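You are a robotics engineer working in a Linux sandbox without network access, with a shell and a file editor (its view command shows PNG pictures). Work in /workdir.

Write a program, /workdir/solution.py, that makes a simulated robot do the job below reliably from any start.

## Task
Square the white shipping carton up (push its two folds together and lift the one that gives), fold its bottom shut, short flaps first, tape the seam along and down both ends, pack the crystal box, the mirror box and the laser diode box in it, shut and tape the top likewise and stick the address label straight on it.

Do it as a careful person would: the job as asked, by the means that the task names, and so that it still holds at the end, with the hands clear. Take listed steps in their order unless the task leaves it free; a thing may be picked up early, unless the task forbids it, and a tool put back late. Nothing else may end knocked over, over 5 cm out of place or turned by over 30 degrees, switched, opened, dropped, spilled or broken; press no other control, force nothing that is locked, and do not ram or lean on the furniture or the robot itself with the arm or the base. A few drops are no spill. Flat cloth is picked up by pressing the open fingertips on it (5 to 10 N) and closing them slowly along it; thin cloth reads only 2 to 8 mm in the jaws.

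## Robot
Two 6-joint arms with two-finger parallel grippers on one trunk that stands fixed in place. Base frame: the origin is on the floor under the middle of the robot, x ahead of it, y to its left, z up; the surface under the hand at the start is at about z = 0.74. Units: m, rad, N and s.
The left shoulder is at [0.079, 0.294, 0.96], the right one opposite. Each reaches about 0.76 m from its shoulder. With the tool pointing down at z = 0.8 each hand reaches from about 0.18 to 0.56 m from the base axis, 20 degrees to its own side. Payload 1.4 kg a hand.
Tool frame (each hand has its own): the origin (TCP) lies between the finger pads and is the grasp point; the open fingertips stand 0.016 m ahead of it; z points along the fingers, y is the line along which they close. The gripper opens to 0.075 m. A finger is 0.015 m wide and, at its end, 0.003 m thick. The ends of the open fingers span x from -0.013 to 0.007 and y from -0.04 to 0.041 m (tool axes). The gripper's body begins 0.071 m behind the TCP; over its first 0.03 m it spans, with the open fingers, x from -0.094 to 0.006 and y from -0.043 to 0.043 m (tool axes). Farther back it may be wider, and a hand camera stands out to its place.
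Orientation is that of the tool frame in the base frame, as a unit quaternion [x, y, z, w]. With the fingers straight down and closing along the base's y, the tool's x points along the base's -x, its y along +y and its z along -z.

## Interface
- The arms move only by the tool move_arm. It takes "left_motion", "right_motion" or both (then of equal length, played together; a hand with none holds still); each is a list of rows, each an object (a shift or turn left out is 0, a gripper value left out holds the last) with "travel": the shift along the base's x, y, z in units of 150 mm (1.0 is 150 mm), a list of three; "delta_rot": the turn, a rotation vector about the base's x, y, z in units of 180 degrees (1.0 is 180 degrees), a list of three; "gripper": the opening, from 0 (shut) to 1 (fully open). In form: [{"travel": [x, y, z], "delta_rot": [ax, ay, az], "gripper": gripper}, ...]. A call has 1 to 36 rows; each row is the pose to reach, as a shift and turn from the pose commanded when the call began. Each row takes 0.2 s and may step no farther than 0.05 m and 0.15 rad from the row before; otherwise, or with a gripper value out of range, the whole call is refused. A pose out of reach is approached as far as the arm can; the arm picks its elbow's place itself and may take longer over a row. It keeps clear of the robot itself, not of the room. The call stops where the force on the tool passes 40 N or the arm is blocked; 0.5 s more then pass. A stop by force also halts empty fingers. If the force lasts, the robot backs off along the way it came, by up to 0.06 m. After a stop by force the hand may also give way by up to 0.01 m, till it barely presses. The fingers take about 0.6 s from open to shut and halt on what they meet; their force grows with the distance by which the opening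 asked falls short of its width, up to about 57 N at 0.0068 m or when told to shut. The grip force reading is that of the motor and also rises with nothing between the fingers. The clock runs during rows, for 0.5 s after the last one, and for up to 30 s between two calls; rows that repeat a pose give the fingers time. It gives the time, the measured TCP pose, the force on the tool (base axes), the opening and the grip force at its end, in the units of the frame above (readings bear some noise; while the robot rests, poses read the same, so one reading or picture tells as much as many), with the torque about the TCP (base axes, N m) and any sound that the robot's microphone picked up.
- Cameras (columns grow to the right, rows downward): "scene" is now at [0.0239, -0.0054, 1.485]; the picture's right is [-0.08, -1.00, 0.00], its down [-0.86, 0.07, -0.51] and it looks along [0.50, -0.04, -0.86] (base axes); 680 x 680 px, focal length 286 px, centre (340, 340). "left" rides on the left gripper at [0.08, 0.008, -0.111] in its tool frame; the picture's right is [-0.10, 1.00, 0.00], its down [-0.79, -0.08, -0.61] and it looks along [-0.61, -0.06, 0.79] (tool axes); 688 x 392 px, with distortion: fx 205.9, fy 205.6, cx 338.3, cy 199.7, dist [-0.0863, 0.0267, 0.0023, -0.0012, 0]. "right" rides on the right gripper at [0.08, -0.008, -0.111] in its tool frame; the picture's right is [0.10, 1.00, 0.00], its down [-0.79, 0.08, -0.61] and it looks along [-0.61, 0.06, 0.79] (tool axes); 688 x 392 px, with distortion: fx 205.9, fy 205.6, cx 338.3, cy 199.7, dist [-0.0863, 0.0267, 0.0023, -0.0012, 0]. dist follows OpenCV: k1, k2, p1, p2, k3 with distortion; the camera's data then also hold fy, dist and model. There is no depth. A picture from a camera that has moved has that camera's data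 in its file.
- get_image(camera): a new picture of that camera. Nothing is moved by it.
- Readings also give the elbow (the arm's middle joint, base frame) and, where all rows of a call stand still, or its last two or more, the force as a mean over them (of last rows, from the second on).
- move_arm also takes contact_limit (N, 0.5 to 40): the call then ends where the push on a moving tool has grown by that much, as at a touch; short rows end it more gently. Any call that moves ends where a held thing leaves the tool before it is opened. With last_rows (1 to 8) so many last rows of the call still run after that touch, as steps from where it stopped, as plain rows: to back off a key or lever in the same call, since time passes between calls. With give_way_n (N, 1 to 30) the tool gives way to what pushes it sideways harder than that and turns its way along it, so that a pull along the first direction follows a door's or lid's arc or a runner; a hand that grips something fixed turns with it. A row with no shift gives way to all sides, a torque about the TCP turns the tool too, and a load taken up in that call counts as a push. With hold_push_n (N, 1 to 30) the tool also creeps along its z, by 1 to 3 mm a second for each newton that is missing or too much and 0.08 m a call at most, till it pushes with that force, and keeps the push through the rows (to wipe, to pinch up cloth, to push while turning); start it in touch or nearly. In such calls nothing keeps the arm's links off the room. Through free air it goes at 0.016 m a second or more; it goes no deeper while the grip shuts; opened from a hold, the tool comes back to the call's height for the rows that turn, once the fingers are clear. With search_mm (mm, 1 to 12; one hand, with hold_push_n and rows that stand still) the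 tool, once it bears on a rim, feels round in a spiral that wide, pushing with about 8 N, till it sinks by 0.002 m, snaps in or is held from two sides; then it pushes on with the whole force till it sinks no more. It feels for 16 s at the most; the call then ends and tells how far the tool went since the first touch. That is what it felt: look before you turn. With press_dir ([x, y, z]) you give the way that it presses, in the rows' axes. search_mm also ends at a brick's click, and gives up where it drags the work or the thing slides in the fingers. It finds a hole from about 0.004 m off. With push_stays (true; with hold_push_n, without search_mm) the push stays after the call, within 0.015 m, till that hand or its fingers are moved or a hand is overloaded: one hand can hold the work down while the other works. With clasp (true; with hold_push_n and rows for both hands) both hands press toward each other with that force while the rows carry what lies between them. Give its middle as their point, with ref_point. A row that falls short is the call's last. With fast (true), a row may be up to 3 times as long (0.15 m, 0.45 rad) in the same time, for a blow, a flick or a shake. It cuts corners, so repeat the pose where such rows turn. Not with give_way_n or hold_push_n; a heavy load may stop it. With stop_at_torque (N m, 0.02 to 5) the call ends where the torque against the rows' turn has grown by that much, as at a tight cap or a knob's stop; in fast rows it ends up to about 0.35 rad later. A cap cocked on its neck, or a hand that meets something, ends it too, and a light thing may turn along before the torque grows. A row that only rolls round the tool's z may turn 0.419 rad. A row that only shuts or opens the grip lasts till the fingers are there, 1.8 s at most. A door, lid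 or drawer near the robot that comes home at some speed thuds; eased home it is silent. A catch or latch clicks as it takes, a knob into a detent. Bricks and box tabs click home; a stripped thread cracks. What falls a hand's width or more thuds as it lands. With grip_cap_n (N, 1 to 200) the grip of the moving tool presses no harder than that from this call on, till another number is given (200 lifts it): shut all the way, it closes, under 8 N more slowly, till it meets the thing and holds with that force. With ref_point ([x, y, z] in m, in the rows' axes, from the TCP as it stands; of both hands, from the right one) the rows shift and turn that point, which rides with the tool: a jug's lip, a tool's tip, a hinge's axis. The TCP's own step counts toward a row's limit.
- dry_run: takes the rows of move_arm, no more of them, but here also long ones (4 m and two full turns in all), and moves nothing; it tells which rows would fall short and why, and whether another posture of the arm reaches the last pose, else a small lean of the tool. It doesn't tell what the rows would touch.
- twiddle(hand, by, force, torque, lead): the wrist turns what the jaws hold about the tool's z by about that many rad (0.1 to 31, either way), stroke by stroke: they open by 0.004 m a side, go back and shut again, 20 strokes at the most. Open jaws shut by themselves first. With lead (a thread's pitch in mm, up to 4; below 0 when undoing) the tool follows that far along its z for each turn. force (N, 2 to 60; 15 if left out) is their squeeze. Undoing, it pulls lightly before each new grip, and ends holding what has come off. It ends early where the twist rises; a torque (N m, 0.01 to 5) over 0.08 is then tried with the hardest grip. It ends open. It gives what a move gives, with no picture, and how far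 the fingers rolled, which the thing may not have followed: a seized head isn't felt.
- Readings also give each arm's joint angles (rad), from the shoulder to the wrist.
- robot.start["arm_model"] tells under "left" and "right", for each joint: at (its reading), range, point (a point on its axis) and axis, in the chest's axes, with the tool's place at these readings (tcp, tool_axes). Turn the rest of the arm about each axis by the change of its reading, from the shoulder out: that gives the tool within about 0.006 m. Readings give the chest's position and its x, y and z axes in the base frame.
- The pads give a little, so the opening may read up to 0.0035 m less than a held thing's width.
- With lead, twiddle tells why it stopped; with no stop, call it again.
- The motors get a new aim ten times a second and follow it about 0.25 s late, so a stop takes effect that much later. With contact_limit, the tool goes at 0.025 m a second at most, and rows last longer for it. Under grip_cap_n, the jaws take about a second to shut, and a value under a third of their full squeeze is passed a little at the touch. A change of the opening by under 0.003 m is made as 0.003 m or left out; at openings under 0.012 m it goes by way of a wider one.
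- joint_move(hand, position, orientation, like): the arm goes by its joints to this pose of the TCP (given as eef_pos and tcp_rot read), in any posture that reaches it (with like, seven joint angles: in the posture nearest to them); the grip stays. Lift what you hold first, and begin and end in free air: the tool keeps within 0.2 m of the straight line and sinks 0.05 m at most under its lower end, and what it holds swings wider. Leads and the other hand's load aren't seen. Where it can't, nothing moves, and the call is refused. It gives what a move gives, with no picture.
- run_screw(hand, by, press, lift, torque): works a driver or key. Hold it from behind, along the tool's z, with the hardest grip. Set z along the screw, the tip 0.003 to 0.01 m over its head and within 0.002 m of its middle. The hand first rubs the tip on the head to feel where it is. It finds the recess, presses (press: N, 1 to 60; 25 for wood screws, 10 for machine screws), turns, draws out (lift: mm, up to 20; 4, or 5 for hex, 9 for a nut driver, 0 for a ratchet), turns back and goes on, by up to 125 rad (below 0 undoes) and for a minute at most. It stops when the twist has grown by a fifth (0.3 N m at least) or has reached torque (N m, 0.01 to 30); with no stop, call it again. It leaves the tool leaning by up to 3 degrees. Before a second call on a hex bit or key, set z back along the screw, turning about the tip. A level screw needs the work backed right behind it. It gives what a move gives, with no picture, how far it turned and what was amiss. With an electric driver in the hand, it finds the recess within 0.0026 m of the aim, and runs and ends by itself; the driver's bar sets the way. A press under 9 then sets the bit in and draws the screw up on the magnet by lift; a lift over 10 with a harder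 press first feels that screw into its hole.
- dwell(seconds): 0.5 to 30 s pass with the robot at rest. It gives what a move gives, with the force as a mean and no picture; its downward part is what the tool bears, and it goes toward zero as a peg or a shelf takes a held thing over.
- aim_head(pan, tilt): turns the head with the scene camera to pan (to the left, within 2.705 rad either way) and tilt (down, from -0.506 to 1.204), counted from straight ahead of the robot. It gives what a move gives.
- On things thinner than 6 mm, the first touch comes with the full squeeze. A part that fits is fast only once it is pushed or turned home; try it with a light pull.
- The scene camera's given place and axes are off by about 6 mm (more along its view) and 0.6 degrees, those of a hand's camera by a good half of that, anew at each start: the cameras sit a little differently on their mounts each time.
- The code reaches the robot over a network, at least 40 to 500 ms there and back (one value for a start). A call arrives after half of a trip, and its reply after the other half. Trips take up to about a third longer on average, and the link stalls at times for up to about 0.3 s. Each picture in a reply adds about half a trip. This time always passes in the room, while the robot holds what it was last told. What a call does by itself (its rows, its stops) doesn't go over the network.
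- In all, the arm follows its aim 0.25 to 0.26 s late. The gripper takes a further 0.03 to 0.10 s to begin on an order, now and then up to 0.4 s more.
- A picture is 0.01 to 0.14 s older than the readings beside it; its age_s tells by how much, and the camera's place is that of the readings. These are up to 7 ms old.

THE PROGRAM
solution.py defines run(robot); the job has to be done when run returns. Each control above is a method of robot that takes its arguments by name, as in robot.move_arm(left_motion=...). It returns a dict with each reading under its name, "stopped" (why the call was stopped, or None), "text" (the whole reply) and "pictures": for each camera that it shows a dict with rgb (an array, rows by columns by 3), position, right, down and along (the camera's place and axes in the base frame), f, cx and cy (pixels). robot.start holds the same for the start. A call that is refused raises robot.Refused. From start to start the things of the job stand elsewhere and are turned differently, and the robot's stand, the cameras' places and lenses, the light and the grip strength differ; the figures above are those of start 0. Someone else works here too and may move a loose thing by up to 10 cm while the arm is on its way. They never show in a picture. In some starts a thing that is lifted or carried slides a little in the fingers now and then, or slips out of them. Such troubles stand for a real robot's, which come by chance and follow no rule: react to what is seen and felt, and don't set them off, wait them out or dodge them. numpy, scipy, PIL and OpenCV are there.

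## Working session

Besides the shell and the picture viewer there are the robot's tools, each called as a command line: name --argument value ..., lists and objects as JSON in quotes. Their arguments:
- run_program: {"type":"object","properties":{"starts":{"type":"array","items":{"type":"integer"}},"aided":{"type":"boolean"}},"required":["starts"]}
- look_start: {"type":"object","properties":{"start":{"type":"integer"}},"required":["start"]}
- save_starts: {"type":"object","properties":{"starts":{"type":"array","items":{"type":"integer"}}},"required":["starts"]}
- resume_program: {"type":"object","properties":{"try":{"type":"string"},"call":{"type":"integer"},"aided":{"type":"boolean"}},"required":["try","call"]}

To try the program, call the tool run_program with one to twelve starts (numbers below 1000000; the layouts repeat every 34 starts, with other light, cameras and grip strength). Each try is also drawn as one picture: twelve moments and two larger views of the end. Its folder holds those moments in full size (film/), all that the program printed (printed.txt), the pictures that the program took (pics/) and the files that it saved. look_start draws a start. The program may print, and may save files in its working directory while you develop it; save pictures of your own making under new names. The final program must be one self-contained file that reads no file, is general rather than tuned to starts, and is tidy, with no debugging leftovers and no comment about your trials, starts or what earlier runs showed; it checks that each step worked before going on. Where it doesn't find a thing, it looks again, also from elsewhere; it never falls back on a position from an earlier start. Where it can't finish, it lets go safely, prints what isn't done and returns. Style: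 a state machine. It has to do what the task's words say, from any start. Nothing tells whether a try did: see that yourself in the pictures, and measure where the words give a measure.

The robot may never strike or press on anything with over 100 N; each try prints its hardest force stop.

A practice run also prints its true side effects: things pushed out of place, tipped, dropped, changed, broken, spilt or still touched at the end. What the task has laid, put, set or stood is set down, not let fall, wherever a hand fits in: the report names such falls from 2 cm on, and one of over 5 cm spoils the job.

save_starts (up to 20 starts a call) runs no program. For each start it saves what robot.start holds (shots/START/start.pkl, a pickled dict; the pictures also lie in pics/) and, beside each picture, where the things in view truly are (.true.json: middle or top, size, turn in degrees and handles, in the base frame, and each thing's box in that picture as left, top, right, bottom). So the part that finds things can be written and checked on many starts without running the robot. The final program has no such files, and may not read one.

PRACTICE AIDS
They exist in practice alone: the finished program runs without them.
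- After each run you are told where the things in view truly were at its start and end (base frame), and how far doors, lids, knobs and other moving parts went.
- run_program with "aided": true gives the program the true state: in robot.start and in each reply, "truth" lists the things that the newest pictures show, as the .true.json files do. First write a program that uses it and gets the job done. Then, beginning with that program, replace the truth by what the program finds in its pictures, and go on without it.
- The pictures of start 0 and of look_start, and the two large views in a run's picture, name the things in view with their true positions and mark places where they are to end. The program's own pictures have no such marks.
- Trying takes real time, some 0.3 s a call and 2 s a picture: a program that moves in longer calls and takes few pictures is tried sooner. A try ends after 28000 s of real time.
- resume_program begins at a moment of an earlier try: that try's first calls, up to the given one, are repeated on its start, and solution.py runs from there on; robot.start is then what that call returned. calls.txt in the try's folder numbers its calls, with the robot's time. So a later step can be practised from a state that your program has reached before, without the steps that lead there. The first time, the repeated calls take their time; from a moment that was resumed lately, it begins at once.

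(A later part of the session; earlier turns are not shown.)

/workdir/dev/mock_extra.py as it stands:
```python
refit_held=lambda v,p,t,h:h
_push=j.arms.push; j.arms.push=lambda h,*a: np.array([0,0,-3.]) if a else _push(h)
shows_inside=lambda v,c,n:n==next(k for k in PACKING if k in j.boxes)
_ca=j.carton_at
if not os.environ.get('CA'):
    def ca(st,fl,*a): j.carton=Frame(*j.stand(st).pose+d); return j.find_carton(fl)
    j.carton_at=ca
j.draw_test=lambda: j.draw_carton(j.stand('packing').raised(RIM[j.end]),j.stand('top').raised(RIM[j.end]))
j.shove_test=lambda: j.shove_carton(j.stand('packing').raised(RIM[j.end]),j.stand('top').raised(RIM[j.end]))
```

```bash
cd /workdir && wc -l src/*.py && ls dev && cat dev/spots.py && cat dev/mock.py
```

```text
   79 src/00_base.py
   63 src/10_kin.py
  200 src/20_arms.py
  213 src/30_view.py
  252 src/40_things.py
  103 src/50_hands.py
   81 src/60_job.py
  451 src/62_setup.py
  273 src/64_tape.py
   32 src/69_machine.py
 1747 total
aid.py
b.sh
build.py
cal1.py
cal2.py
cam.py
cm.py
core.py
dr.sh
dv.py
e1.py
e10.py
e11.py
e12.py
e13.py
e14.py
e15.py
e16.py
e17.py
e18.py
e19.py
e2.py
e20.py
e21.py
e3.py
e4.py
e5.py
e6.py
e7.py
e8.py
e9.py
ed.py
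fb.py
fc.py
fc2.py
feed.sh
ff.sh
flip.py
gun.py
harness.py
hc.py
hc10.py
hc2.py
hc3.py
hc4.py
hc5.py
hc6.py
hc7.py
hc8.py
hc9.py
held.py
held2.py
k.py
k1.py
lg.sh
lib.py
mk.sh
mkr.sh
mock.py
mock_extra.py
pf.py
pk.py
post.py
pv.py
r1.py
roll.sh
s1.py
s2.py
scan.sh
sf.sh
shear.py
sheet.py
spots.py
sum.sh
t.py
tables.pkl
tables.py
tile.py
tp.py
vt.py
wall.py
x1.py
zl.py
"""margins of all states for a spot; waypoints only"""
import glob,sys,os
exec(''.join(open(f).read() for f in sorted(glob.glob('/workdir/src/[0-9]*.py'))))
exec('def hand_points'+open('/workdir/dev/mock.py').read().split('def hand_points')[1].split('log=lambda')[0])
log=lambda *a:None; refine=lambda v,p,f,*a:f; refit_held=lambda v,p,t,h:h; shows_inside=lambda v,c,n:n==next(k for k in PACKING if k in j.boxes)
def dist(P,f,c):
    L=f.local(P); d=np.maximum(c.min(0)-L,L-c.max(0)); return np.where(d.max(1)>0,np.linalg.norm(np.maximum(d,0),axis=1),d.max(1))
REC={}; PTS=[]; NAMES=['sw','li','el','pi','ya','ro']
def mv(s,speed=0,spin=0,hold=0,by_joints=False,squeeze=None,**paths):
    f=sys._getframe(1)
    while not isinstance(f.f_locals.get('self'),Handling): f=f.f_back
    w=f'{f.f_code.co_name}:{f.f_lineno}'
    for h,path in paths.items():
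        for way in path:
            p,R,g,lead=(*way,*(None,None,None,np.zeros(6))[len(way):]); p=s.goal[h][0] if p is None else np.asarray(p,float); R=s.goal[h][1] if R is None else R
            s.goal[h]=(p,R); s.grip[h]=s.grip[h] if g is None else g
            if f.f_code.co_name=='home': continue
            q=s.angles(h,p,R); D=np.degrees(np.r_[q-LIMITS[:,0],LIMITS[:,1]-q]); b=clearance([(p,R)],BODY)*1e3
            m=min((D.min(),NAMES[D.argmin()%6]+'-+'[D.argmin()//6]),(b,'body')); k=(w,j.end[0],h[0]); REC[k]=min(REC.get(k,(99,'')),m)
            PTS.append((k,h,p,R,s.grip[h] or 0))
Arms.move=mv; Arms.pose=lambda s,h:s.goal[h]; Arms.slacken=lambda s,*h:None; Arms.resync=lambda s,*h,**k:None; Arms.rest=lambda s,t:None
Arms.track=lambda s,*a,again=0,**p:mv(s,**p); Arms.miss=lambda s,*h:0; Arms.push=lambda s,h,*a:np.array([0,0,-3.]); Arms.gap=lambda s,h:.001; Arms._passes_body=lambda *a:True
_e=Arms.easiest
def easiest(s,hand,paths,solids=()): return sorted(paths,key=lambda path:-min(s.margin(hand,path)/.11,clearance(path,solids)/.008,1.))[0]
Arms.easiest=easiest
class Rob:
    Refused=KeyError; start={}
    for h in HANDS: start.update({h+'_eef_pos':HOME[h][0],h+'_tcp_rot':Rotation.from_matrix(HOME[h][1]).as_quat()})
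def scan(x,y,yaw,gun=None,label=Frame(.5,.2,0),setup=None):
    global j
    REC.clear(); PTS.clear(); j=Job(Rob); j.spot=Frame(x,y,yaw); j.label=label
    j.gun=j.gun_place=j.gun_home=gun or Frame(*j.spot(-.01,-.36)[:2],yaw-110)
    j.boxes={n:Frame(.3+.1*i,.3,0) for i,n in enumerate(BOXES)}; j.check_hold=lambda *a:None; j.find_gun=lambda:j.gun; j.take_label=lambda:None
    j.holds=lambda h:j.way_back[h] is not None; j.find_tube=lambda or_flat=False:(j.stand('packing') if j.end=='top' else Frame(*j.spot(.005,.008)[:2],yaw),0 if or_flat else 90.)
    j.find_carton=lambda f:j.carton.raised(RIM[j.end]); j.search=lambda what,*a:j.boxes[what]; j.eyes.look=lambda *a:None; j.drag_gun=lambda *a:None
    j.gun_path=lambda parts,paths:j.arms.easiest('right',paths)
    def ca(st,fl,*a): j.carton=j.stand(st); return j.find_carton(fl)
    j.carton_at=ca
    if setup: setup(j)
    j.square_up(); j.stand_up()
    for end in ('bottom','top'):
        j.strips=0; j.fold_short_flaps(); j.fold_long_flaps(); j.tape(); j.turn_carton(); j.turn_carton(); j.strips=1; j.tape()
        if end=='bottom':
            j.tip_over(); j.end='top'; j.stand_up()
            for n in PACKING: j.pack(); j.check_packing()
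    j.stick_label()
    return dict(REC)
def worse(r,base,lim=4,tol=2): return {k:v for k,v in r.items() if v[0]<min(base.get(k,(99,))[0]-tol,lim) and not k[0].startswith('take')}
if __name__=='__main__':
    base=scan(.41,-.105,0); print('base',[(k,round(v[0]),v[1]) for k,v in base.items() if v[0]<5])
    for a in sys.argv[1:]:
        W=worse(scan(*map(float,a.split(','))),base); S={}
        for k,v in W.items(): kk=k[0].split(':')[0][:9]+'.'+k[1]+k[2]+v[1]; S[kk]=min(S.get(kk,99),round(v[0]))
        print(a,' '.join(f'{k}{v}' for k,v in S.items()))
"""kinematic check of states: mock.py state[,state..] [end] [dx dy dyaw]"""
import glob,sys
exec(''.join(open(f).read() for f in sorted(glob.glob('/workdir/src/[0-9]*.py'))))
def hand_points(g):
    P=[]
    for z in np.linspace(.016,-.071,9):
        t=np.interp(-z,[-.016,.02,.055,.071],[.003,.0095,.027,.027]); f=np.interp(-z,[-.016,.02,.071],[-.01,-.042,-.094])
        P+=[[x,s*(g/2+y),z] for x in np.linspace(f,.006,5) for s in (1,-1) for y in (0,t)]
    P+=[[x,y,z] for x in np.linspace(-.094,.006,6) for y in np.linspace(-.043,.043,5) for z in (-.071,-.1)]
    P+=[[-.044+.043*cos(a),.043*sin(a),z] for a in range(0,360,30) for z in np.arange(-.2,-.1,.02)]
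    P+=[[x,y,z] for x in np.linspace(0,.095,6) for y in (-.02,.02) for z in (-.1,-.13)]
    return np.array(P)
def arm_points(h,p,R,g):
    q=joints(h,p,R); A=turn(q[0]*Z); fore=q[1]+q[2]-ELBOW_SET; el=shoulder(h)+A@[.02+UPPER_ARM*np.sin(q[1]),0,UPPER_ARM*np.cos(q[1])]; w=el+A@[FOREARM*np.sin(fore),0,FOREARM*np.cos(fore)]; c=p-R@WRIST_TO_TCP
    B=[a+t*(b-a)+.035*d for a,b in ((el,w),(w,c)) for t in np.linspace(0,1,6) for d in np.r_[np.eye(3),-np.eye(3)]]
    if h=='right' and g==0 and HELD[0]: B=np.r_[B,p+(j.held[0]+GP@j.held[1].T)@R.T]
    return np.r_[p+hand_points(g)@R.T,B]
HELD=[0]; GP=np.r_[disc(.13,.029,.0525,(.005,.053)),disc(.2345,-.0325,.0125,(.005,.053)),block((-.058,.07),.011,(.013,.041))]
log=lambda *a:None
_tg,_lg=Job.take_gun,Job.let_go
def tg(s,*a): HELD[0]=0; o=_tg(s,*a); HELD[0]=1; return o
def lg(s,*a): HELD[0]=0; _lg(s,*a)
Job.take_gun,Job.let_go=tg,lg
def dist(P,f,c):
    L=f.local(P); d=np.maximum(c.min(0)-L,L-c.max(0)); return np.where(d.max(1)>0,np.linalg.norm(np.maximum(d,0),axis=1),d.max(1))
class Rob:
    Refused=KeyError
    def __init__(s):
        s.P={h:HOME[h] for h in HANDS}; s.g={h:OPEN for h in HANDS}; s.start=s.read(); s.rows=[]
    def read(s):
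        o={'stopped':None,'heard':'rip snap'}
        for h in HANDS: o.update({h+'_eef_pos':s.P[h][0],h+'_tcp_rot':Rotation.from_matrix(s.P[h][1]).as_quat(),h+'_finger_gap':s.g[h]})
        return o
    def dry_run(s,**k): return {}
    def dwell(s,**k): return s.read()
    def move_arm(s,**k):
        P0=dict(s.P)
        for i in range(max(len(k.get(h+'_motion',[])) for h in HANDS)):
            for h in HANDS:
                if h+'_motion' in k:
                    r=k[h+'_motion'][i]; s.P[h]=(P0[h][0]+.15*np.array(r['travel']),turn(np.pi*np.array(r['delta_rot']))@P0[h][1]); s.g[h]=r.get('gripper',s.g[h]/OPEN)*OPEN
            s.rows.append((dict(s.P),dict(s.g)))
        return s.read()
A=sys.argv; R_=Rob(); j=Job(R_); j.end=A[2] if len(A)>2 else 'bottom'; d=[float(v) for v in A[3:6]] or [0,0,0]
here=Frame(j.spot.p[0]+d[0],j.spot.p[1]+d[1],d[2]); j.carton=here; j.label=Frame(.45,.225,1); j.gun=j.gun_place=j.gun_home=Frame(.4,-.46,-110)
j.boxes={n:Frame(.3+.1*i,.3,0) for i,n in enumerate(BOXES)}
import os
if os.environ.get('SET'): exec(os.environ['SET'])
if not os.environ.get('LEAD'): sag_=sag; pushing=lambda h,w,*a:w
SOL={}; OUT=[]; JN={}
def tube(): SOL['c']=(here,lying_parts(j.end=='top')[0].corners); return here,88.
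def carton(flaps,**k):
    here=j.carton; SOL['c']=(here,block(WIDE,LONG,(0,RIM[j.end]+{'up':FLAP,'long ones up':FLAP,'loose':.05,'shut':.004}[flaps]))); return here.raised(RIM[j.end])
j.holds=lambda h:j.way_back[h] is not None; j.arms.miss=lambda *a:0; j.find_tube=tube; j.find_carton=carton; j.check_hold=lambda *a:None
j.search=lambda what,*a:{'flat carton':Frame(*here(0,-FLAT_SHIFT)[:2],here.yaw),'tape gun':j.gun,'address label':j.label}.get(what) or j.boxes[what]
j.eyes.look=lambda *a:None; refine=lambda v,p,f,*a:f
for f in glob.glob('/workdir/dev/mock_extra.py'): exec(open(f).read())
_mv=Arms.move
def mv(s,*a,**k):
    R_.rows=[]; _mv(s,*a,**k); f=sys._getframe(1)
    while not isinstance(f.f_locals.get('self'),Handling): f=f.f_back
    w=f'{f.f_code.co_name}:{f.f_lineno}'; o={}
    for h in HANDS:
        if h in k:
            pts=[arm_points(h,*P[h],g[h]) for P,g in R_.rows]; m=[s.margin(h,[P[h]]) for P,g in R_.rows[::2]]+[s.margin(h,[s.goal[h]])]
            c=[dist(x,*SOL['c']).min() for x in pts] if SOL else [1]
            Q=np.array([s.angles(h,*P[h]) for P,g in R_.rows]+[s.angles(h,*s.goal[h])]); D=np.r_[(Q-LIMITS[:,0]).min(0),(LIMITS[:,1]-Q).min(0)]; JN[w,h]=min(JN.get((w,h),(9,'')),(D.min(),['sw','li','el','pi','ya','ro'][D.argmin()%6]+'-+'[D.argmin()//6]))
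            o[h]=[np.degrees(min(m)),1e3*min(c),1e3*c[-1],1e3*min(x[:,2].min() for x in pts)-740,1e3*min(dist(x,j.label,F.corners).min() for x in pts for F in FEEDER)]
    P,g=R_.rows[-1]; a,b=(arm_points(h,*P[h],g[h])[::2] for h in HANDS); hh=np.linalg.norm(a[:,None]-b,axis=2).min()*1e3
    if OUT and OUT[-1][0]==w:
        for h in o: OUT[-1][1][h]=np.minimum(OUT[-1][1].get(h,o[h]),o[h])
        OUT[-1][2]=min(hh,OUT[-1][2])
    else: OUT.append([w,o,hh])
Arms.move=mv
for st in A[1].split(','): getattr(j,st)()
print('margin, carton(min,end), table, feeder')
import os
for w,o,hh in OUT:
  if os.environ.get('ALL') or hh<40 or any(v[0]<12 or min(v[3:])<15 for v in o.values()): print(w,*[h[0]+str([int(min(x,99)) for x in v]).replace(' ','')+(JN[w,h][1] if v[0]<12 else '') for h,v in o.items()],f'hh{hh:.0f}' if hh<40 else '')
```

```bash
cd /workdir && cat src/00_base.py src/10_kin.py src/20_arms.py
```

```text
"""Sets up a shipping carton, packs three boxes in it, tapes it shut and labels it, with two arms.

Lengths are in metres and angles in degrees, except joint angles (rad). The carton's own frame has
x across the seam (away from the robot), y along the seam (to the left) and z up.
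"""
import re

import cv2
import numpy as np
from scipy.optimize import least_squares
from scipy.spatial.transform import Rotation

X, Y, Z = np.eye(3)
TABLE = .74


def unit(v):
    return np.asarray(v, float) / np.linalg.norm(v)


def cap(v, most):
    return v * min(1., most / max(np.linalg.norm(v), 1e-9))


def wrap(angle, period=360.):
    return (angle + period / 2) % period - period / 2


def sin(angle):
    return np.sin(np.radians(angle))


def cos(angle):
    return np.cos(np.radians(angle))


def turn(rotvec):
    return Rotation.from_rotvec(rotvec).as_matrix()


def rotvec(R):
    return Rotation.from_matrix(R).as_rotvec()


def rot(axis, angle):
    return turn(unit(axis) * np.radians(angle))


def heading(v):
    return np.degrees(np.arctan2(v[1], v[0]))


def ori(yaw=0., pitch=0., roll=0.):
    """A tool orientation: the fingers point down, tipped by pitch toward the heading yaw, and rolled."""
    return rot(Z, yaw) @ rot(Y, 180 - pitch) @ rot(Z, roll)


class Frame:
    """A place on or over the table with a heading; calling it turns local coordinates into base ones."""

    def __init__(self, x, y, yaw, z=TABLE):
        self.p, self.yaw, self.R = np.array([x, y, z], float), float(yaw), rot(Z, yaw)

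    def __call__(self, x, y=None, z=0.):
        return self.p + np.asarray(x if y is None else [x, y, z], float) @ self.R.T

    def local(self, points):
        return (np.asarray(points) - self.p) @ self.R

    def raised(self, height):
        return Frame(*self.p[:2], self.yaw, self.p[2] + height)

    def off(self, other):
        return np.linalg.norm((self.p - other.p)[:2])

    @property
    def pose(self):
        return np.array([self.p[0], self.p[1], self.yaw])


# ---------------------------------------------------------------- the arms' geometry

HANDS = ('left', 'right')
SIDE = {'left': 1., 'right': -1.}
OTHER = {'left': 'right', 'right': 'left'}
LIMITS = np.array([[-2.5, 2.5], [-1.536, 2.059], [.464, 3.054], [-1.536, 1.536], [-1.536, 1.536], [-2.059, 2.059]])
STIFFNESS = np.array([80., 80., 80., 6.3, 6.3, 6.3])
UPPER_ARM, FOREARM, WRIST, ELBOW_SET = .264, .25224, .074, .24018
STRETCH = .513
WRIST_TO_TCP = np.array([.044, 0, .1662])
OPEN = .075
TIP = np.array([0, 0, .016])
MOST_ROWS = 36


def shoulder(hand):
    return np.array([.06, .3 * SIDE[hand], .96])


def joints(hand, p, R):
    """The six joint angles for a tool pose. Where it is too far, the elbow reads less than straight."""
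    w = p - R @ WRIST_TO_TCP - shoulder(hand)
    swing = np.arctan2(w[1], w[0])
    c, s = np.cos(swing), np.sin(swing)
    A = np.array([[c, s, 0], [-s, c, 0], [0, 0, 1]]) @ R
    dip = np.arctan2(-A[2, 2], A[0, 2])
    u, v = np.hypot(w[0], w[1]) - .02 - WRIST * np.cos(dip), w[2] + WRIST * np.sin(dip)
    far = np.hypot(u, v)
    d = np.clip(far, .03, STRETCH)
    lift = np.pi / 2 - np.arctan2(v, u) - np.arccos((UPPER_ARM ** 2 + d * d - FOREARM ** 2) / (2 * UPPER_ARM * d))
    bend = np.pi - np.arccos((UPPER_ARM ** 2 + FOREARM ** 2 - d * d) / (2 * UPPER_ARM * FOREARM)) + ELBOW_SET
    under = np.array([-np.sin(dip), 0, -np.cos(dip)])
    return np.array([swing, lift, bend - 10 * max(far - STRETCH, 0), dip - lift - bend + np.pi / 2,
                     np.arcsin(np.clip(A[1, 2], -1, 1)), np.arctan2(-under @ A[:, 1], under @ A[:, 0])])


def tool_pose(hand, q):
    """The tool pose at these joint angles."""
    swing, lift, bend, pitch, yaw, roll = q
    dip, fore = pitch + lift + bend - np.pi / 2, lift + bend - ELBOW_SET
    u = .02 + UPPER_ARM * np.sin(lift) + FOREARM * np.sin(fore) + WRIST * np.cos(dip)
    v = UPPER_ARM * np.cos(lift) + FOREARM * np.cos(fore) - WRIST * np.sin(dip)
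    A = turn(swing * Z)
    R = A @ turn((np.pi / 2 + dip) * Y) @ turn(-yaw * X) @ turn(roll * Z)
    return shoulder(hand) + A @ [u, 0, v] + R @ WRIST_TO_TCP, R


def sag(hand, p, R, point, force):
    """How far the soft joints give at a pose under a force on a point of the tool."""
    q = joints(hand, p, R)
    p, R = tool_pose(hand, q)
    torque = np.zeros(6)
    for i, nudge in enumerate(1e-4 * np.eye(6)):
        p1, R1 = tool_pose(hand, q + nudge)
        torque[i] = (p1 + R1 @ R.T @ (point - p) - point) @ force / 1e-4
    return torque / STIFFNESS


def at(point, R, grip=None, local=TIP):
    """The waypoint that brings a point of the tool to a place."""
    return np.asarray(point, float) - R @ np.asarray(local, float), R, grip


def pushing(hand, way, force, local=TIP):
    """The waypoint with the added lead by which a point of the tool exerts a force there."""
    p, R, grip, lead = *way, *(None, None, None, 0.)[len(way):]
    return p, R, grip, lead + sag(hand, p, R, p + R @ local, force)


class Failed(Exception):
    """A step did not work out."""


class Arms:
    """Moves the arms through waypoints (position, orientation, opening, lead); None keeps a value.

    Waypoints are true poses: error holds how far each arm's joints and foot are from their readings.
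    The joints are soft, so each arm is aimed beyond its waypoint by a lead, which takes up loads.
    """

    def __init__(self, robot):
        self.robot, self.last = robot, robot.start
        self.error = {h: np.zeros(9) for h in HANDS}
        self.aim = {h: self.reading(h) for h in HANDS}
        self.goal = dict(self.aim)
        self.lead = {h: np.zeros(6) for h in HANDS}
        self.grip = {h: None for h in HANDS}
        self.heard, self.carrying = '', False

    def reading(self, hand):
        return np.array(self.last[hand + '_eef_pos']), Rotation.from_quat(self.last[hand + '_tcp_rot']).as_matrix()

    def pose(self, hand):
        p, R = tool_pose(hand, joints(hand, *self.reading(hand)) + self.error[hand][:6])
        return p + self.error[hand][6:], R

    def angles(self, hand, p, R, *_):
        """What the joints read at a true pose."""
        return joints(hand, p - self.error[hand][6:], R) - self.error[hand][:6]

    def nearest(self, hand, p, R):
        """The joint angles for a pose. Where it is out of reach, the orientation gives way before the fingertips' place."""
        q, low, high = self.angles(hand, p, R), LIMITS[:, 0] + .03, LIMITS[:, 1] - .03

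        def misses(q):
            place, axes = tool_pose(hand, q + self.error[hand][:6])
            return np.append(place + self.error[hand][6:] + axes @ TIP - p - R @ TIP, .04 * rotvec(axes @ R.T))

        inside = np.clip(q, low, high)
        return q if (q == inside).all() else least_squares(misses, inside, bounds=(low - .001, high + .001), max_nfev=12).x

    def margin(self, hand, path):
        """How far the joints stay from their limits (rad) and the hand from the body (dm); negative if the path is out of reach."""
        q = np.array([self.angles(hand, *way) for way in path])
        return min((q - LIMITS[:, 0]).min(), (LIMITS[:, 1] - q).min(), 10 * clearance(path, BODY))

    def easiest(self, hand, paths, solids=()):
        """The first of the paths that is easy to reach and clear of the solids, or else the one that comes nearest to that."""
        ranked = sorted(paths, key=lambda path: -min(self.margin(hand, path) / .11, clearance(path, solids) / .008, 1.))
        if self.margin(hand, ranked[0]) < -.35:
            raise Failed(f'the {hand} hand cannot reach there')
        return next((path for path in ranked[:12] if self._passes_body(hand, path)), ranked[0])

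    def _passes_body(self, hand, path):
        """Where a path comes near the robot's body, asks the robot whether there is room to spare."""
        if clearance(path, BODY) > .04:
            return True
        poses = [tool_pose(hand, self.nearest(hand, p - .005 * X - .003 * Z, R)) for p, R, *_ in sorted(path, key=lambda way: -way[0][2])]
        return not any('fall short' in key for key in self.robot.dry_run(**{hand + '_motion': [self._row(hand, *pose, OPEN) for pose in poses]}))

    def point(self, hand, local):
        p, R = self.pose(hand)
        return p + R @ local

    def miss(self, *hands):
        """How far the hands are, at most, from their last waypoints."""
        return max(np.linalg.norm(self.pose(h)[0] - self.goal[h][0]) for h in hands)

    def gap(self, hand):
        return self.last[hand + '_finger_gap']

    def push(self, hand, local=(0, 0, 0)):
        """The force that a point of the tool exerts, judged by how far the joints stay behind their aim."""
        p, R = self.pose(hand)
        behind = joints(hand, *self.aim[hand]) - joints(hand, *self.reading(hand))
        per_newton = np.column_stack([sag(hand, p, R, p + R @ local, axis) for axis in (X, Y, Z)])
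        weight = np.sqrt(STIFFNESS)
        return np.linalg.lstsq(per_newton * weight[:, None], behind * weight, rcond=None)[0]

    def rest(self, seconds):
        self.last = self.robot.dwell(seconds=seconds)

    def move(self, speed=.035, spin=.12, hold=0, by_joints=False, squeeze=None, **paths):
        """Plays the paths of one or both hands together, waypoint by waypoint. The speeds are per row of 0.2 s."""
        rows = {h: [] for h in paths}
        for i in range(max(map(len, paths.values()))):
            legs = {h: self._leg(h, path[min(i, len(path) - 1)], by_joints) for h, path in paths.items()}
            count = max(self._count(leg, speed, spin) for leg, _ in legs.values())
            for h, (leg, grip) in legs.items():
                rows[h] += [(*leg(k / count), grip) for k in range(1, count + 1)]
        for h in rows:
            rows[h] += [rows[h][-1]] * hold
        self._send(rows, {} if squeeze is None else {'grip_cap_n': squeeze})

    def _leg(self, hand, way, by_joints):
        """The aim as a function of the progress toward a waypoint, and the opening to ask for on the way."""
        (p0, R0), lead0 = self.goal[hand], self.lead[hand]
        p, R, grip, lead = *way, *(None, None, None, np.zeros(6))[len(way):]
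        p, R = p0 if p is None else np.asarray(p, float), R0 if R is None else R
        q0, q1, twist = self.nearest(hand, p0, R0), self.nearest(hand, p, R), rotvec(R @ R0.T)

        def leg(t):
            q = q0 + t * (q1 - q0) if by_joints else self.nearest(hand, p0 + t * (p - p0), turn(t * twist) @ R0)
            return tool_pose(hand, np.clip(q + lead0 + t * (lead - lead0), LIMITS[:, 0] + .015, LIMITS[:, 1] - .015))

        self.goal[hand], self.lead[hand] = (p, R), lead
        self.grip[hand] = self.grip[hand] if grip is None else grip
        return leg, self.grip[hand]

    @staticmethod
    def _count(leg, speed, spin):
        poses = [leg(t) for t in np.linspace(0, 1, 7)]
        return int(1 + sum(max(np.linalg.norm(b[0] - a[0]) / speed, np.linalg.norm(rotvec(b[1] @ a[1].T)) / spin)
                           for a, b in zip(poses, poses[1:])))

    def _row(self, hand, p, R, grip):
        row = {'travel': ((p - self.aim[hand][0]) / .15).tolist(), 'delta_rot': (rotvec(R @ self.aim[hand][1].T) / np.pi).tolist()}
        return row if grip is None else {**row, 'gripper': grip / OPEN}

    def _next_call(self, rows):
        """The motions for one call, with steps put in where a row would be too long; and, after each step, the aims and the rows done."""
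        now, call, progress, done = dict(self.aim), {}, [], 0
        while done < len(rows) and len(progress) < MOST_ROWS:
            steps = [(p - now[h][0], rotvec(R @ now[h][1].T)) for h, p, R, _ in rows[done]]
            parts = int(1 + max(max(np.linalg.norm(s) / .049, np.linalg.norm(t) / .147) for s, t in steps))
            for (h, _, _, grip), (shift, twist) in zip(rows[done], steps):
                now[h] = now[h][0] + shift / parts, turn(twist / parts) @ now[h][1]
                call.setdefault(h + '_motion', []).append(self._row(h, *now[h], grip))
            done += parts == 1
            progress.append((dict(now), done))
        return call, progress

    def _send(self, rows, options):
        """Sends the rows in as many calls as it takes, and goes on after a row that falls a little short."""
        rows, interrupted = list(zip(*([(h, *row) for row in hand_rows] for h, hand_rows in rows.items()))), 0
        self.heard = ''
        while rows:
            call, progress = self._next_call(rows)
            self.last = self.robot.move_arm(**call, **options)
            self.heard += str(self.last.get('heard', ''))
            stop = self.last['stopped']
            if not stop:
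                short = re.findall(r'row (\d+):.*?short by ([\d.]+) m', str([v for k, v in self.last.items() if 'out of reach' in k]))
                self.aim, done = progress[min((int(row) for row, _ in short), default=0) - 1]
                rows = rows[done:]
                if all(float(distance) < .015 for _, distance in short):
                    continue
                self.slacken(*HANDS)
                raise Failed('a pose is out of reach')
            still = tuple((h, *self.aim[h], None) for h in HANDS if h + '_motion' not in call)
            self.aim = {h: self.reading(h) for h in HANDS}
            if 'held thing' not in stop or self.carrying or interrupted == 2:
                self.slacken(*HANDS)
                raise Failed(f'the arm was stopped ({stop})')
            reached = min(range(progress[-1][1] or 1), key=lambda i: sum(np.linalg.norm(p - self.aim[h][0]) for h, p, _, _ in rows[i]))
            rows, interrupted = [row + still for row in rows[reached:]], interrupted + 1

    def slacken(self, *hands):
        """Takes where the hands are as their waypoints, so that the next move eases off from there."""
        for h in hands:
            self.goal[h] = self.pose(h)
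            self.lead[h] = joints(h, *self.aim[h]) - joints(h, *self.reading(h))

    def track(self, most=12., again=0, speed=.015, spin=.08, **paths):
        """Follows the paths against resistance, adding to the lead what each waypoint is missed by.

        No hand is led to push with more than about `most` newtons.
        """
        for i in range(max(map(len, paths.values())) + again):
            lead = {}
            for h in paths:
                lead[h] = self.lead[h]
                if i:
                    lead[h] = lead[h] + .8 * (self.nearest(h, *self.goal[h]) - joints(h, *self.reading(h)))
                    lead[h] = np.clip(lead[h] * min(1., most / max(np.linalg.norm(self.push(h)), 1e-6)), -.3, .3)
            self.move(speed, spin, **{h: [(*path[min(i, len(path) - 1)], None)[:3] + (lead[h],)] for h, path in paths.items()})

    def shift(self, speed=.03, **shifts):
        """Moves hands from where they are by the given shifts, one after the other, and drops their leads."""
        self.slacken(*shifts)
        self.move(speed, **{h: [(self.goal[h][0] + s,) for s in np.reshape(shift, (-1, 3))] for h, shift in shifts.items()})

    def fingers(self, hand, grip, squeeze=None):
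        self.move(hold=2, squeeze=squeeze, **{hand: [(None, None, grip, self.lead[hand])]})

    def resync(self, *hands, within=.008):
        """At rest in free air the hands are aimed just their leads beyond where they are; this clears what a stop has left over."""
        for h in hands:
            p, R = tool_pose(h, joints(h, *self.reading(h)) + self.lead[h])
            if np.linalg.norm(p - self.aim[h][0]) > within or np.linalg.norm(rotvec(R @ self.aim[h][1].T)) > 4.5 * within:
                self.aim[h] = p, R
                self.slacken(h)
```

```bash
cd /workdir && cat src/50_hands.py src/60_job.py
```

```text
# ---------------------------------------------------------------- handling

HOME = {'left': (np.array([.24, .31, 1.]), ori(0, 5)), 'right': (np.array([.22, -.48, 1.]), ori(-45, 5))}
LOOKOUTS = {hand: [(np.array([x, s * y - .1, z]), ori(s * yaw, pitch, s * roll)) for x, y, z, yaw, pitch, roll in (
    (.33, .3, .89, -45, 10, 0), (.35, .19, .9, -88, 45, 0), (.4, .12, .89, -40, 35, 60), (.33, .06, .92, 0, 5, 0),
    (.4, .12, .89, -40, 35, -70))] for hand, s in SIDE.items()}
SEARCH_POSES = {hand: [(np.array([x, s * y, .98]), ori(s * yaw, 0)) for x, y, yaw in poses] for hand, s, poses in (
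    ('left', 1, ((.3, .25, 0), (.3, .15, -45))), ('right', -1, ((.3, .4, 0), (.2, .5, 70))))}


def raised(way, height, grip=None):
    return way[0] + height * Z, way[1], grip


def backed(way, distance, grip=None):
    return way[0] - distance * way[1][:, 2], way[1], grip


def leaning(hand, point, lean):
    """The turn that tips a hanging tool away from the hand's shoulder."""
    return rot(np.cross(point - shoulder(hand), Z), lean)


def moved(way, old, new):
    """The waypoint that stands to the new frame as this one does to the old."""
    return (new(old.local(way[0])), new.R @ old.R.T @ way[1], *way[2:])


class Handling:
    """What the states of the job have in common: looking for things, taking them up and setting them down."""

    def __init__(self, robot):
        self.robot, self.arms = robot, Arms(robot)
        self.eyes, self.way_back = Eyes(robot, self.arms), {h: None for h in HANDS}

    def home(self, *hands):
        hands = hands or HANDS
        self.arms.move(.045, .14, by_joints=True, hold=1, **{h: [HOME[h]] for h in hands})
        self.arms.resync(*hands)

    def search(self, what, find, hand):
        """Looks for a thing with the scene camera, and then with the hand out of its way and with the hand's own."""
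        found = find(self.eyes.look())
        for way in SEARCH_POSES[hand]:
            if found is None:
                self.arms.move(by_joints=True, hold=1, **{hand: [way]})
                found = find(self.eyes.look()) or find(self.eyes.look(hand))
                self.home(hand)
        if found is None:
            raise Failed(f'the {what} is not to be seen')
        return found

    def take(self, hand, what, parts, frame, grasp, width, squeeze, hover=.085):
        """Grips a thing from above, after a last look at it from there. Gives its frame and the grasp."""
        arms = self.arms
        arms.move(by_joints=True, **{hand: [raised(grasp, hover + .05, OPEN)]})
        arms.move(hold=1, **{hand: [raised(grasp, hover)]})
        seen = refine(self.eyes.look(hand), parts, frame)
        if seen is None:
            raise Failed(f'the {what} is no longer where it was')
        grasp = moved(grasp, frame, seen)
        arms.move(.014, hold=1, **{hand: [raised(grasp, .04, min(width + .03, OPEN)), grasp]})
        if arms.miss(hand) > .016:
            raise Failed(f'something is in the way to the {what}')
        arms.fingers(hand, 0., squeeze)
        self.way_back[hand] = [raised(grasp, .12), raised(grasp, .03), grasp]
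        self.check_hold(hand, what, width)
        arms.carrying = True
        return seen, grasp

    def check_hold(self, hand, what, width):
        if not .55 * width < self.arms.gap(hand) < width + .006:
            raise Failed(f'the {what} is not in the fingers')

    def let_go(self, hand, width, rise=.1):
        self.way_back[hand], self.arms.carrying = None, False
        self.arms.fingers(hand, min(width + .022, OPEN), 200)
        self.arms.shift(.025, **{hand: [.04 * Z, rise * Z]})

    def holds(self, hand):
        return self.way_back[hand] is not None and self.arms.gap(hand) > .008

    def ease_off(self, hand):
        """Takes the load off a hand and draws it back and up, out of whatever it touches."""
        arms = self.arms
        arms.shift(.01, **{hand: [0 * Z]})
        if not self.holds(hand):
            self.way_back[hand] = None
            arms.fingers(hand, min(arms.gap(hand) + .012, OPEN), 200)
        back = .03 * Z - .04 * arms.pose(hand)[1][:, 2]
        arms.shift(.015, **{hand: [back * [0, 0, 1] if self.holds(hand) else back, back + .04 * Z]})

    def put_back(self, hand, after_stop=True):
        if self.holds(hand):
            self.arms.move(.025, .09, hold=1, **{hand: self.way_back[hand][:-1]})
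            if after_stop:
                self.arms.resync(hand, within=.015)
            self.arms.move(.008, hold=1, **{hand: self.way_back[hand][-1:]})
            self.let_go(hand, self.arms.gap(hand))
        self.way_back[hand] = None
        self.arms.carrying = any(self.way_back.values())


# ---------------------------------------------------------------- the job

BOX_SQUEEZE = 13.
HANDLE_WIDTH, HANDLE_GRASP = .022, np.array([.006, .002, .025])
GUN_WEIGHT, GUN_MIDDLE = 3.5, np.array([.13, .01, .03])
MOST_ENTRIES, MOST_FAILURES = 12, 6
ROLLER, ROLLER_RADIUS = np.array([.2345, -.0325, .029]), .0125
SHUT_FINGERS = np.array([[x, side * np.interp(-z, (-.016, .02, .055), (.003, .0095, .027)), z] for side in (1, -1)
                         for z in np.arange(.016, -.04, -.004) for x in (.006, .9 * z - .024)])
HOLD_Y, ROLLING_FORCE = .075, 5.5
LEFT_TIP = np.array([0, OPEN / 2, .016])
RIM = {'bottom': .175, 'top': .103}
STANDS = {'bottom': (.005, .015), 'packing': (-.015, .035), 'top': (.02, -.035)}
BOX_DEPTH, FLOOR = .016, .008
LABEL_SHIFT = .028
# For each box: where along it the fingers take it, and (x, y, pitch, slant) of the fingertips halfway down and on the floor.
PACKING = {'crystal box': (-.023, (.025, 0, 0, 18), (.04, .007, 0, 18)),
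           'mirror box': (.007, (0, -.03, 14, 4), (-.004, -.059, 28, 0)),
           'laser diode box': (-.013, (-.005, -.002, 4, 5), (-.018, -.005, 6, 0))}


def on_fold(tube, opening, x, inward, above):
    """A point near the fold that rises as the lying tube opens."""
    return tube(x, -LONG - .15 * cos(opening) + inward, .15 * sin(opening) + above)


def on_top(tube, opening, inward):
    """The left fingertip of the open right hand on the lying tube's top."""
    R = tube.R @ rot(X, np.interp(opening, (90, 110), (22, 6))) @ ori(0, 8)
    return at(on_fold(tube, opening, -.01, inward, .005), R, OPEN, LEFT_TIP)


def on_flap(outward, angle, r, off=0.):
    """The point r from the hinge of the flap on that side, bent in by the angle, and off its outer face."""
    return outward * (abs(outward) @ [WIDE - .0015, LONG, 0] - r * sin(angle) + off * cos(angle)) + Z * (r * cos(angle) + off * sin(angle))


def over(rim, hand, point, tilt, grip=0., lean=0.):
    """The fingertips at a point of the carton, with the hand tilted toward its own end of the seam."""
    return at(rim(point), rim.R @ rot(Y, -lean) @ ori(-90 * SIDE[hand], tilt), grip, [.003, 0, .016])


def on_long_flap(rim, hand, angle, y, off=0.):
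    """The shut fingertips on a long flap: the left on the near one, the right on the far one."""
    return over(rim, hand, on_flap(-SIDE[hand] * X, angle, .057, off + .004) + y * Y, 45)


def flap_force(outward, angle):
    """The force that bends a flap, with a little more downward than it takes."""
    dip = max(angle, 35) + 8 * cos(angle)
    return abs(outward) @ [4.5, 3.2, 0] * np.interp(angle, (0, 25), (.3, 1)) * (-cos(dip) * outward - sin(dip) * Z)


def poke(rim, hand, angle, off=0., force=0.):
    """One fingertip on the short flap at the hand's end. It meets the upright flap at a low angle, at which its pad grips."""
    s, tilt, lean = SIDE[hand], np.interp(angle, (0, 20, 97), (28, 16, 15)), np.interp(angle, (0, 20, 97), (12, 16, 12))
    R = rim.R @ rot(Y, -lean) @ ori(-s * 90, tilt, -90 * s)
    tip = TIP + .022 * np.sign(R[:, 1] @ rim.R[:, 1] * s) * Y
    way = at(rim(on_flap(s * Y, angle, .056, off + .001) - .004 * X), R, .044, tip)
    return pushing(hand, way, force * rim.R @ [0, -s * cos(angle + 6), -sin(angle + 6)], tip)


def prop(rim, hand, off=0., force=0.):
    """The shut fingertips against the end wall at the hand's end."""
    s = SIDE[hand]
    way = at(rim(0, s * (LONG + off + .002), -.016 + max(off - .01, 0)), rim.R @ ori(-80 * s, 64, -90 * s), 0.)
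    return pushing(hand, way, -s * force * rim.R[:, 1])


def peg(rim, hand, outward, off=0., depth=.028):
    """The shut fingers hanging beside a wall, near the corner where they turn the carton to the left."""
    along = np.cross(Z, outward)
    point = rim((outward + along) * [WIDE, LONG, 0] - .022 * along - depth * Z)
    lean = np.interp(np.linalg.norm((point - shoulder(hand))[:2]), (.4, .56), (4, 34))
    R = leaning(hand, point, lean) @ ori(rim.yaw + heading(outward) - 90 * SIDE[hand])
    fingers = (SHUT_FINGERS - TIP) @ R.T @ rim.R
    return at(point + rim.R @ outward * (off - (fingers[fingers[:, 2] < depth] @ outward).min()), R, 0.)
```

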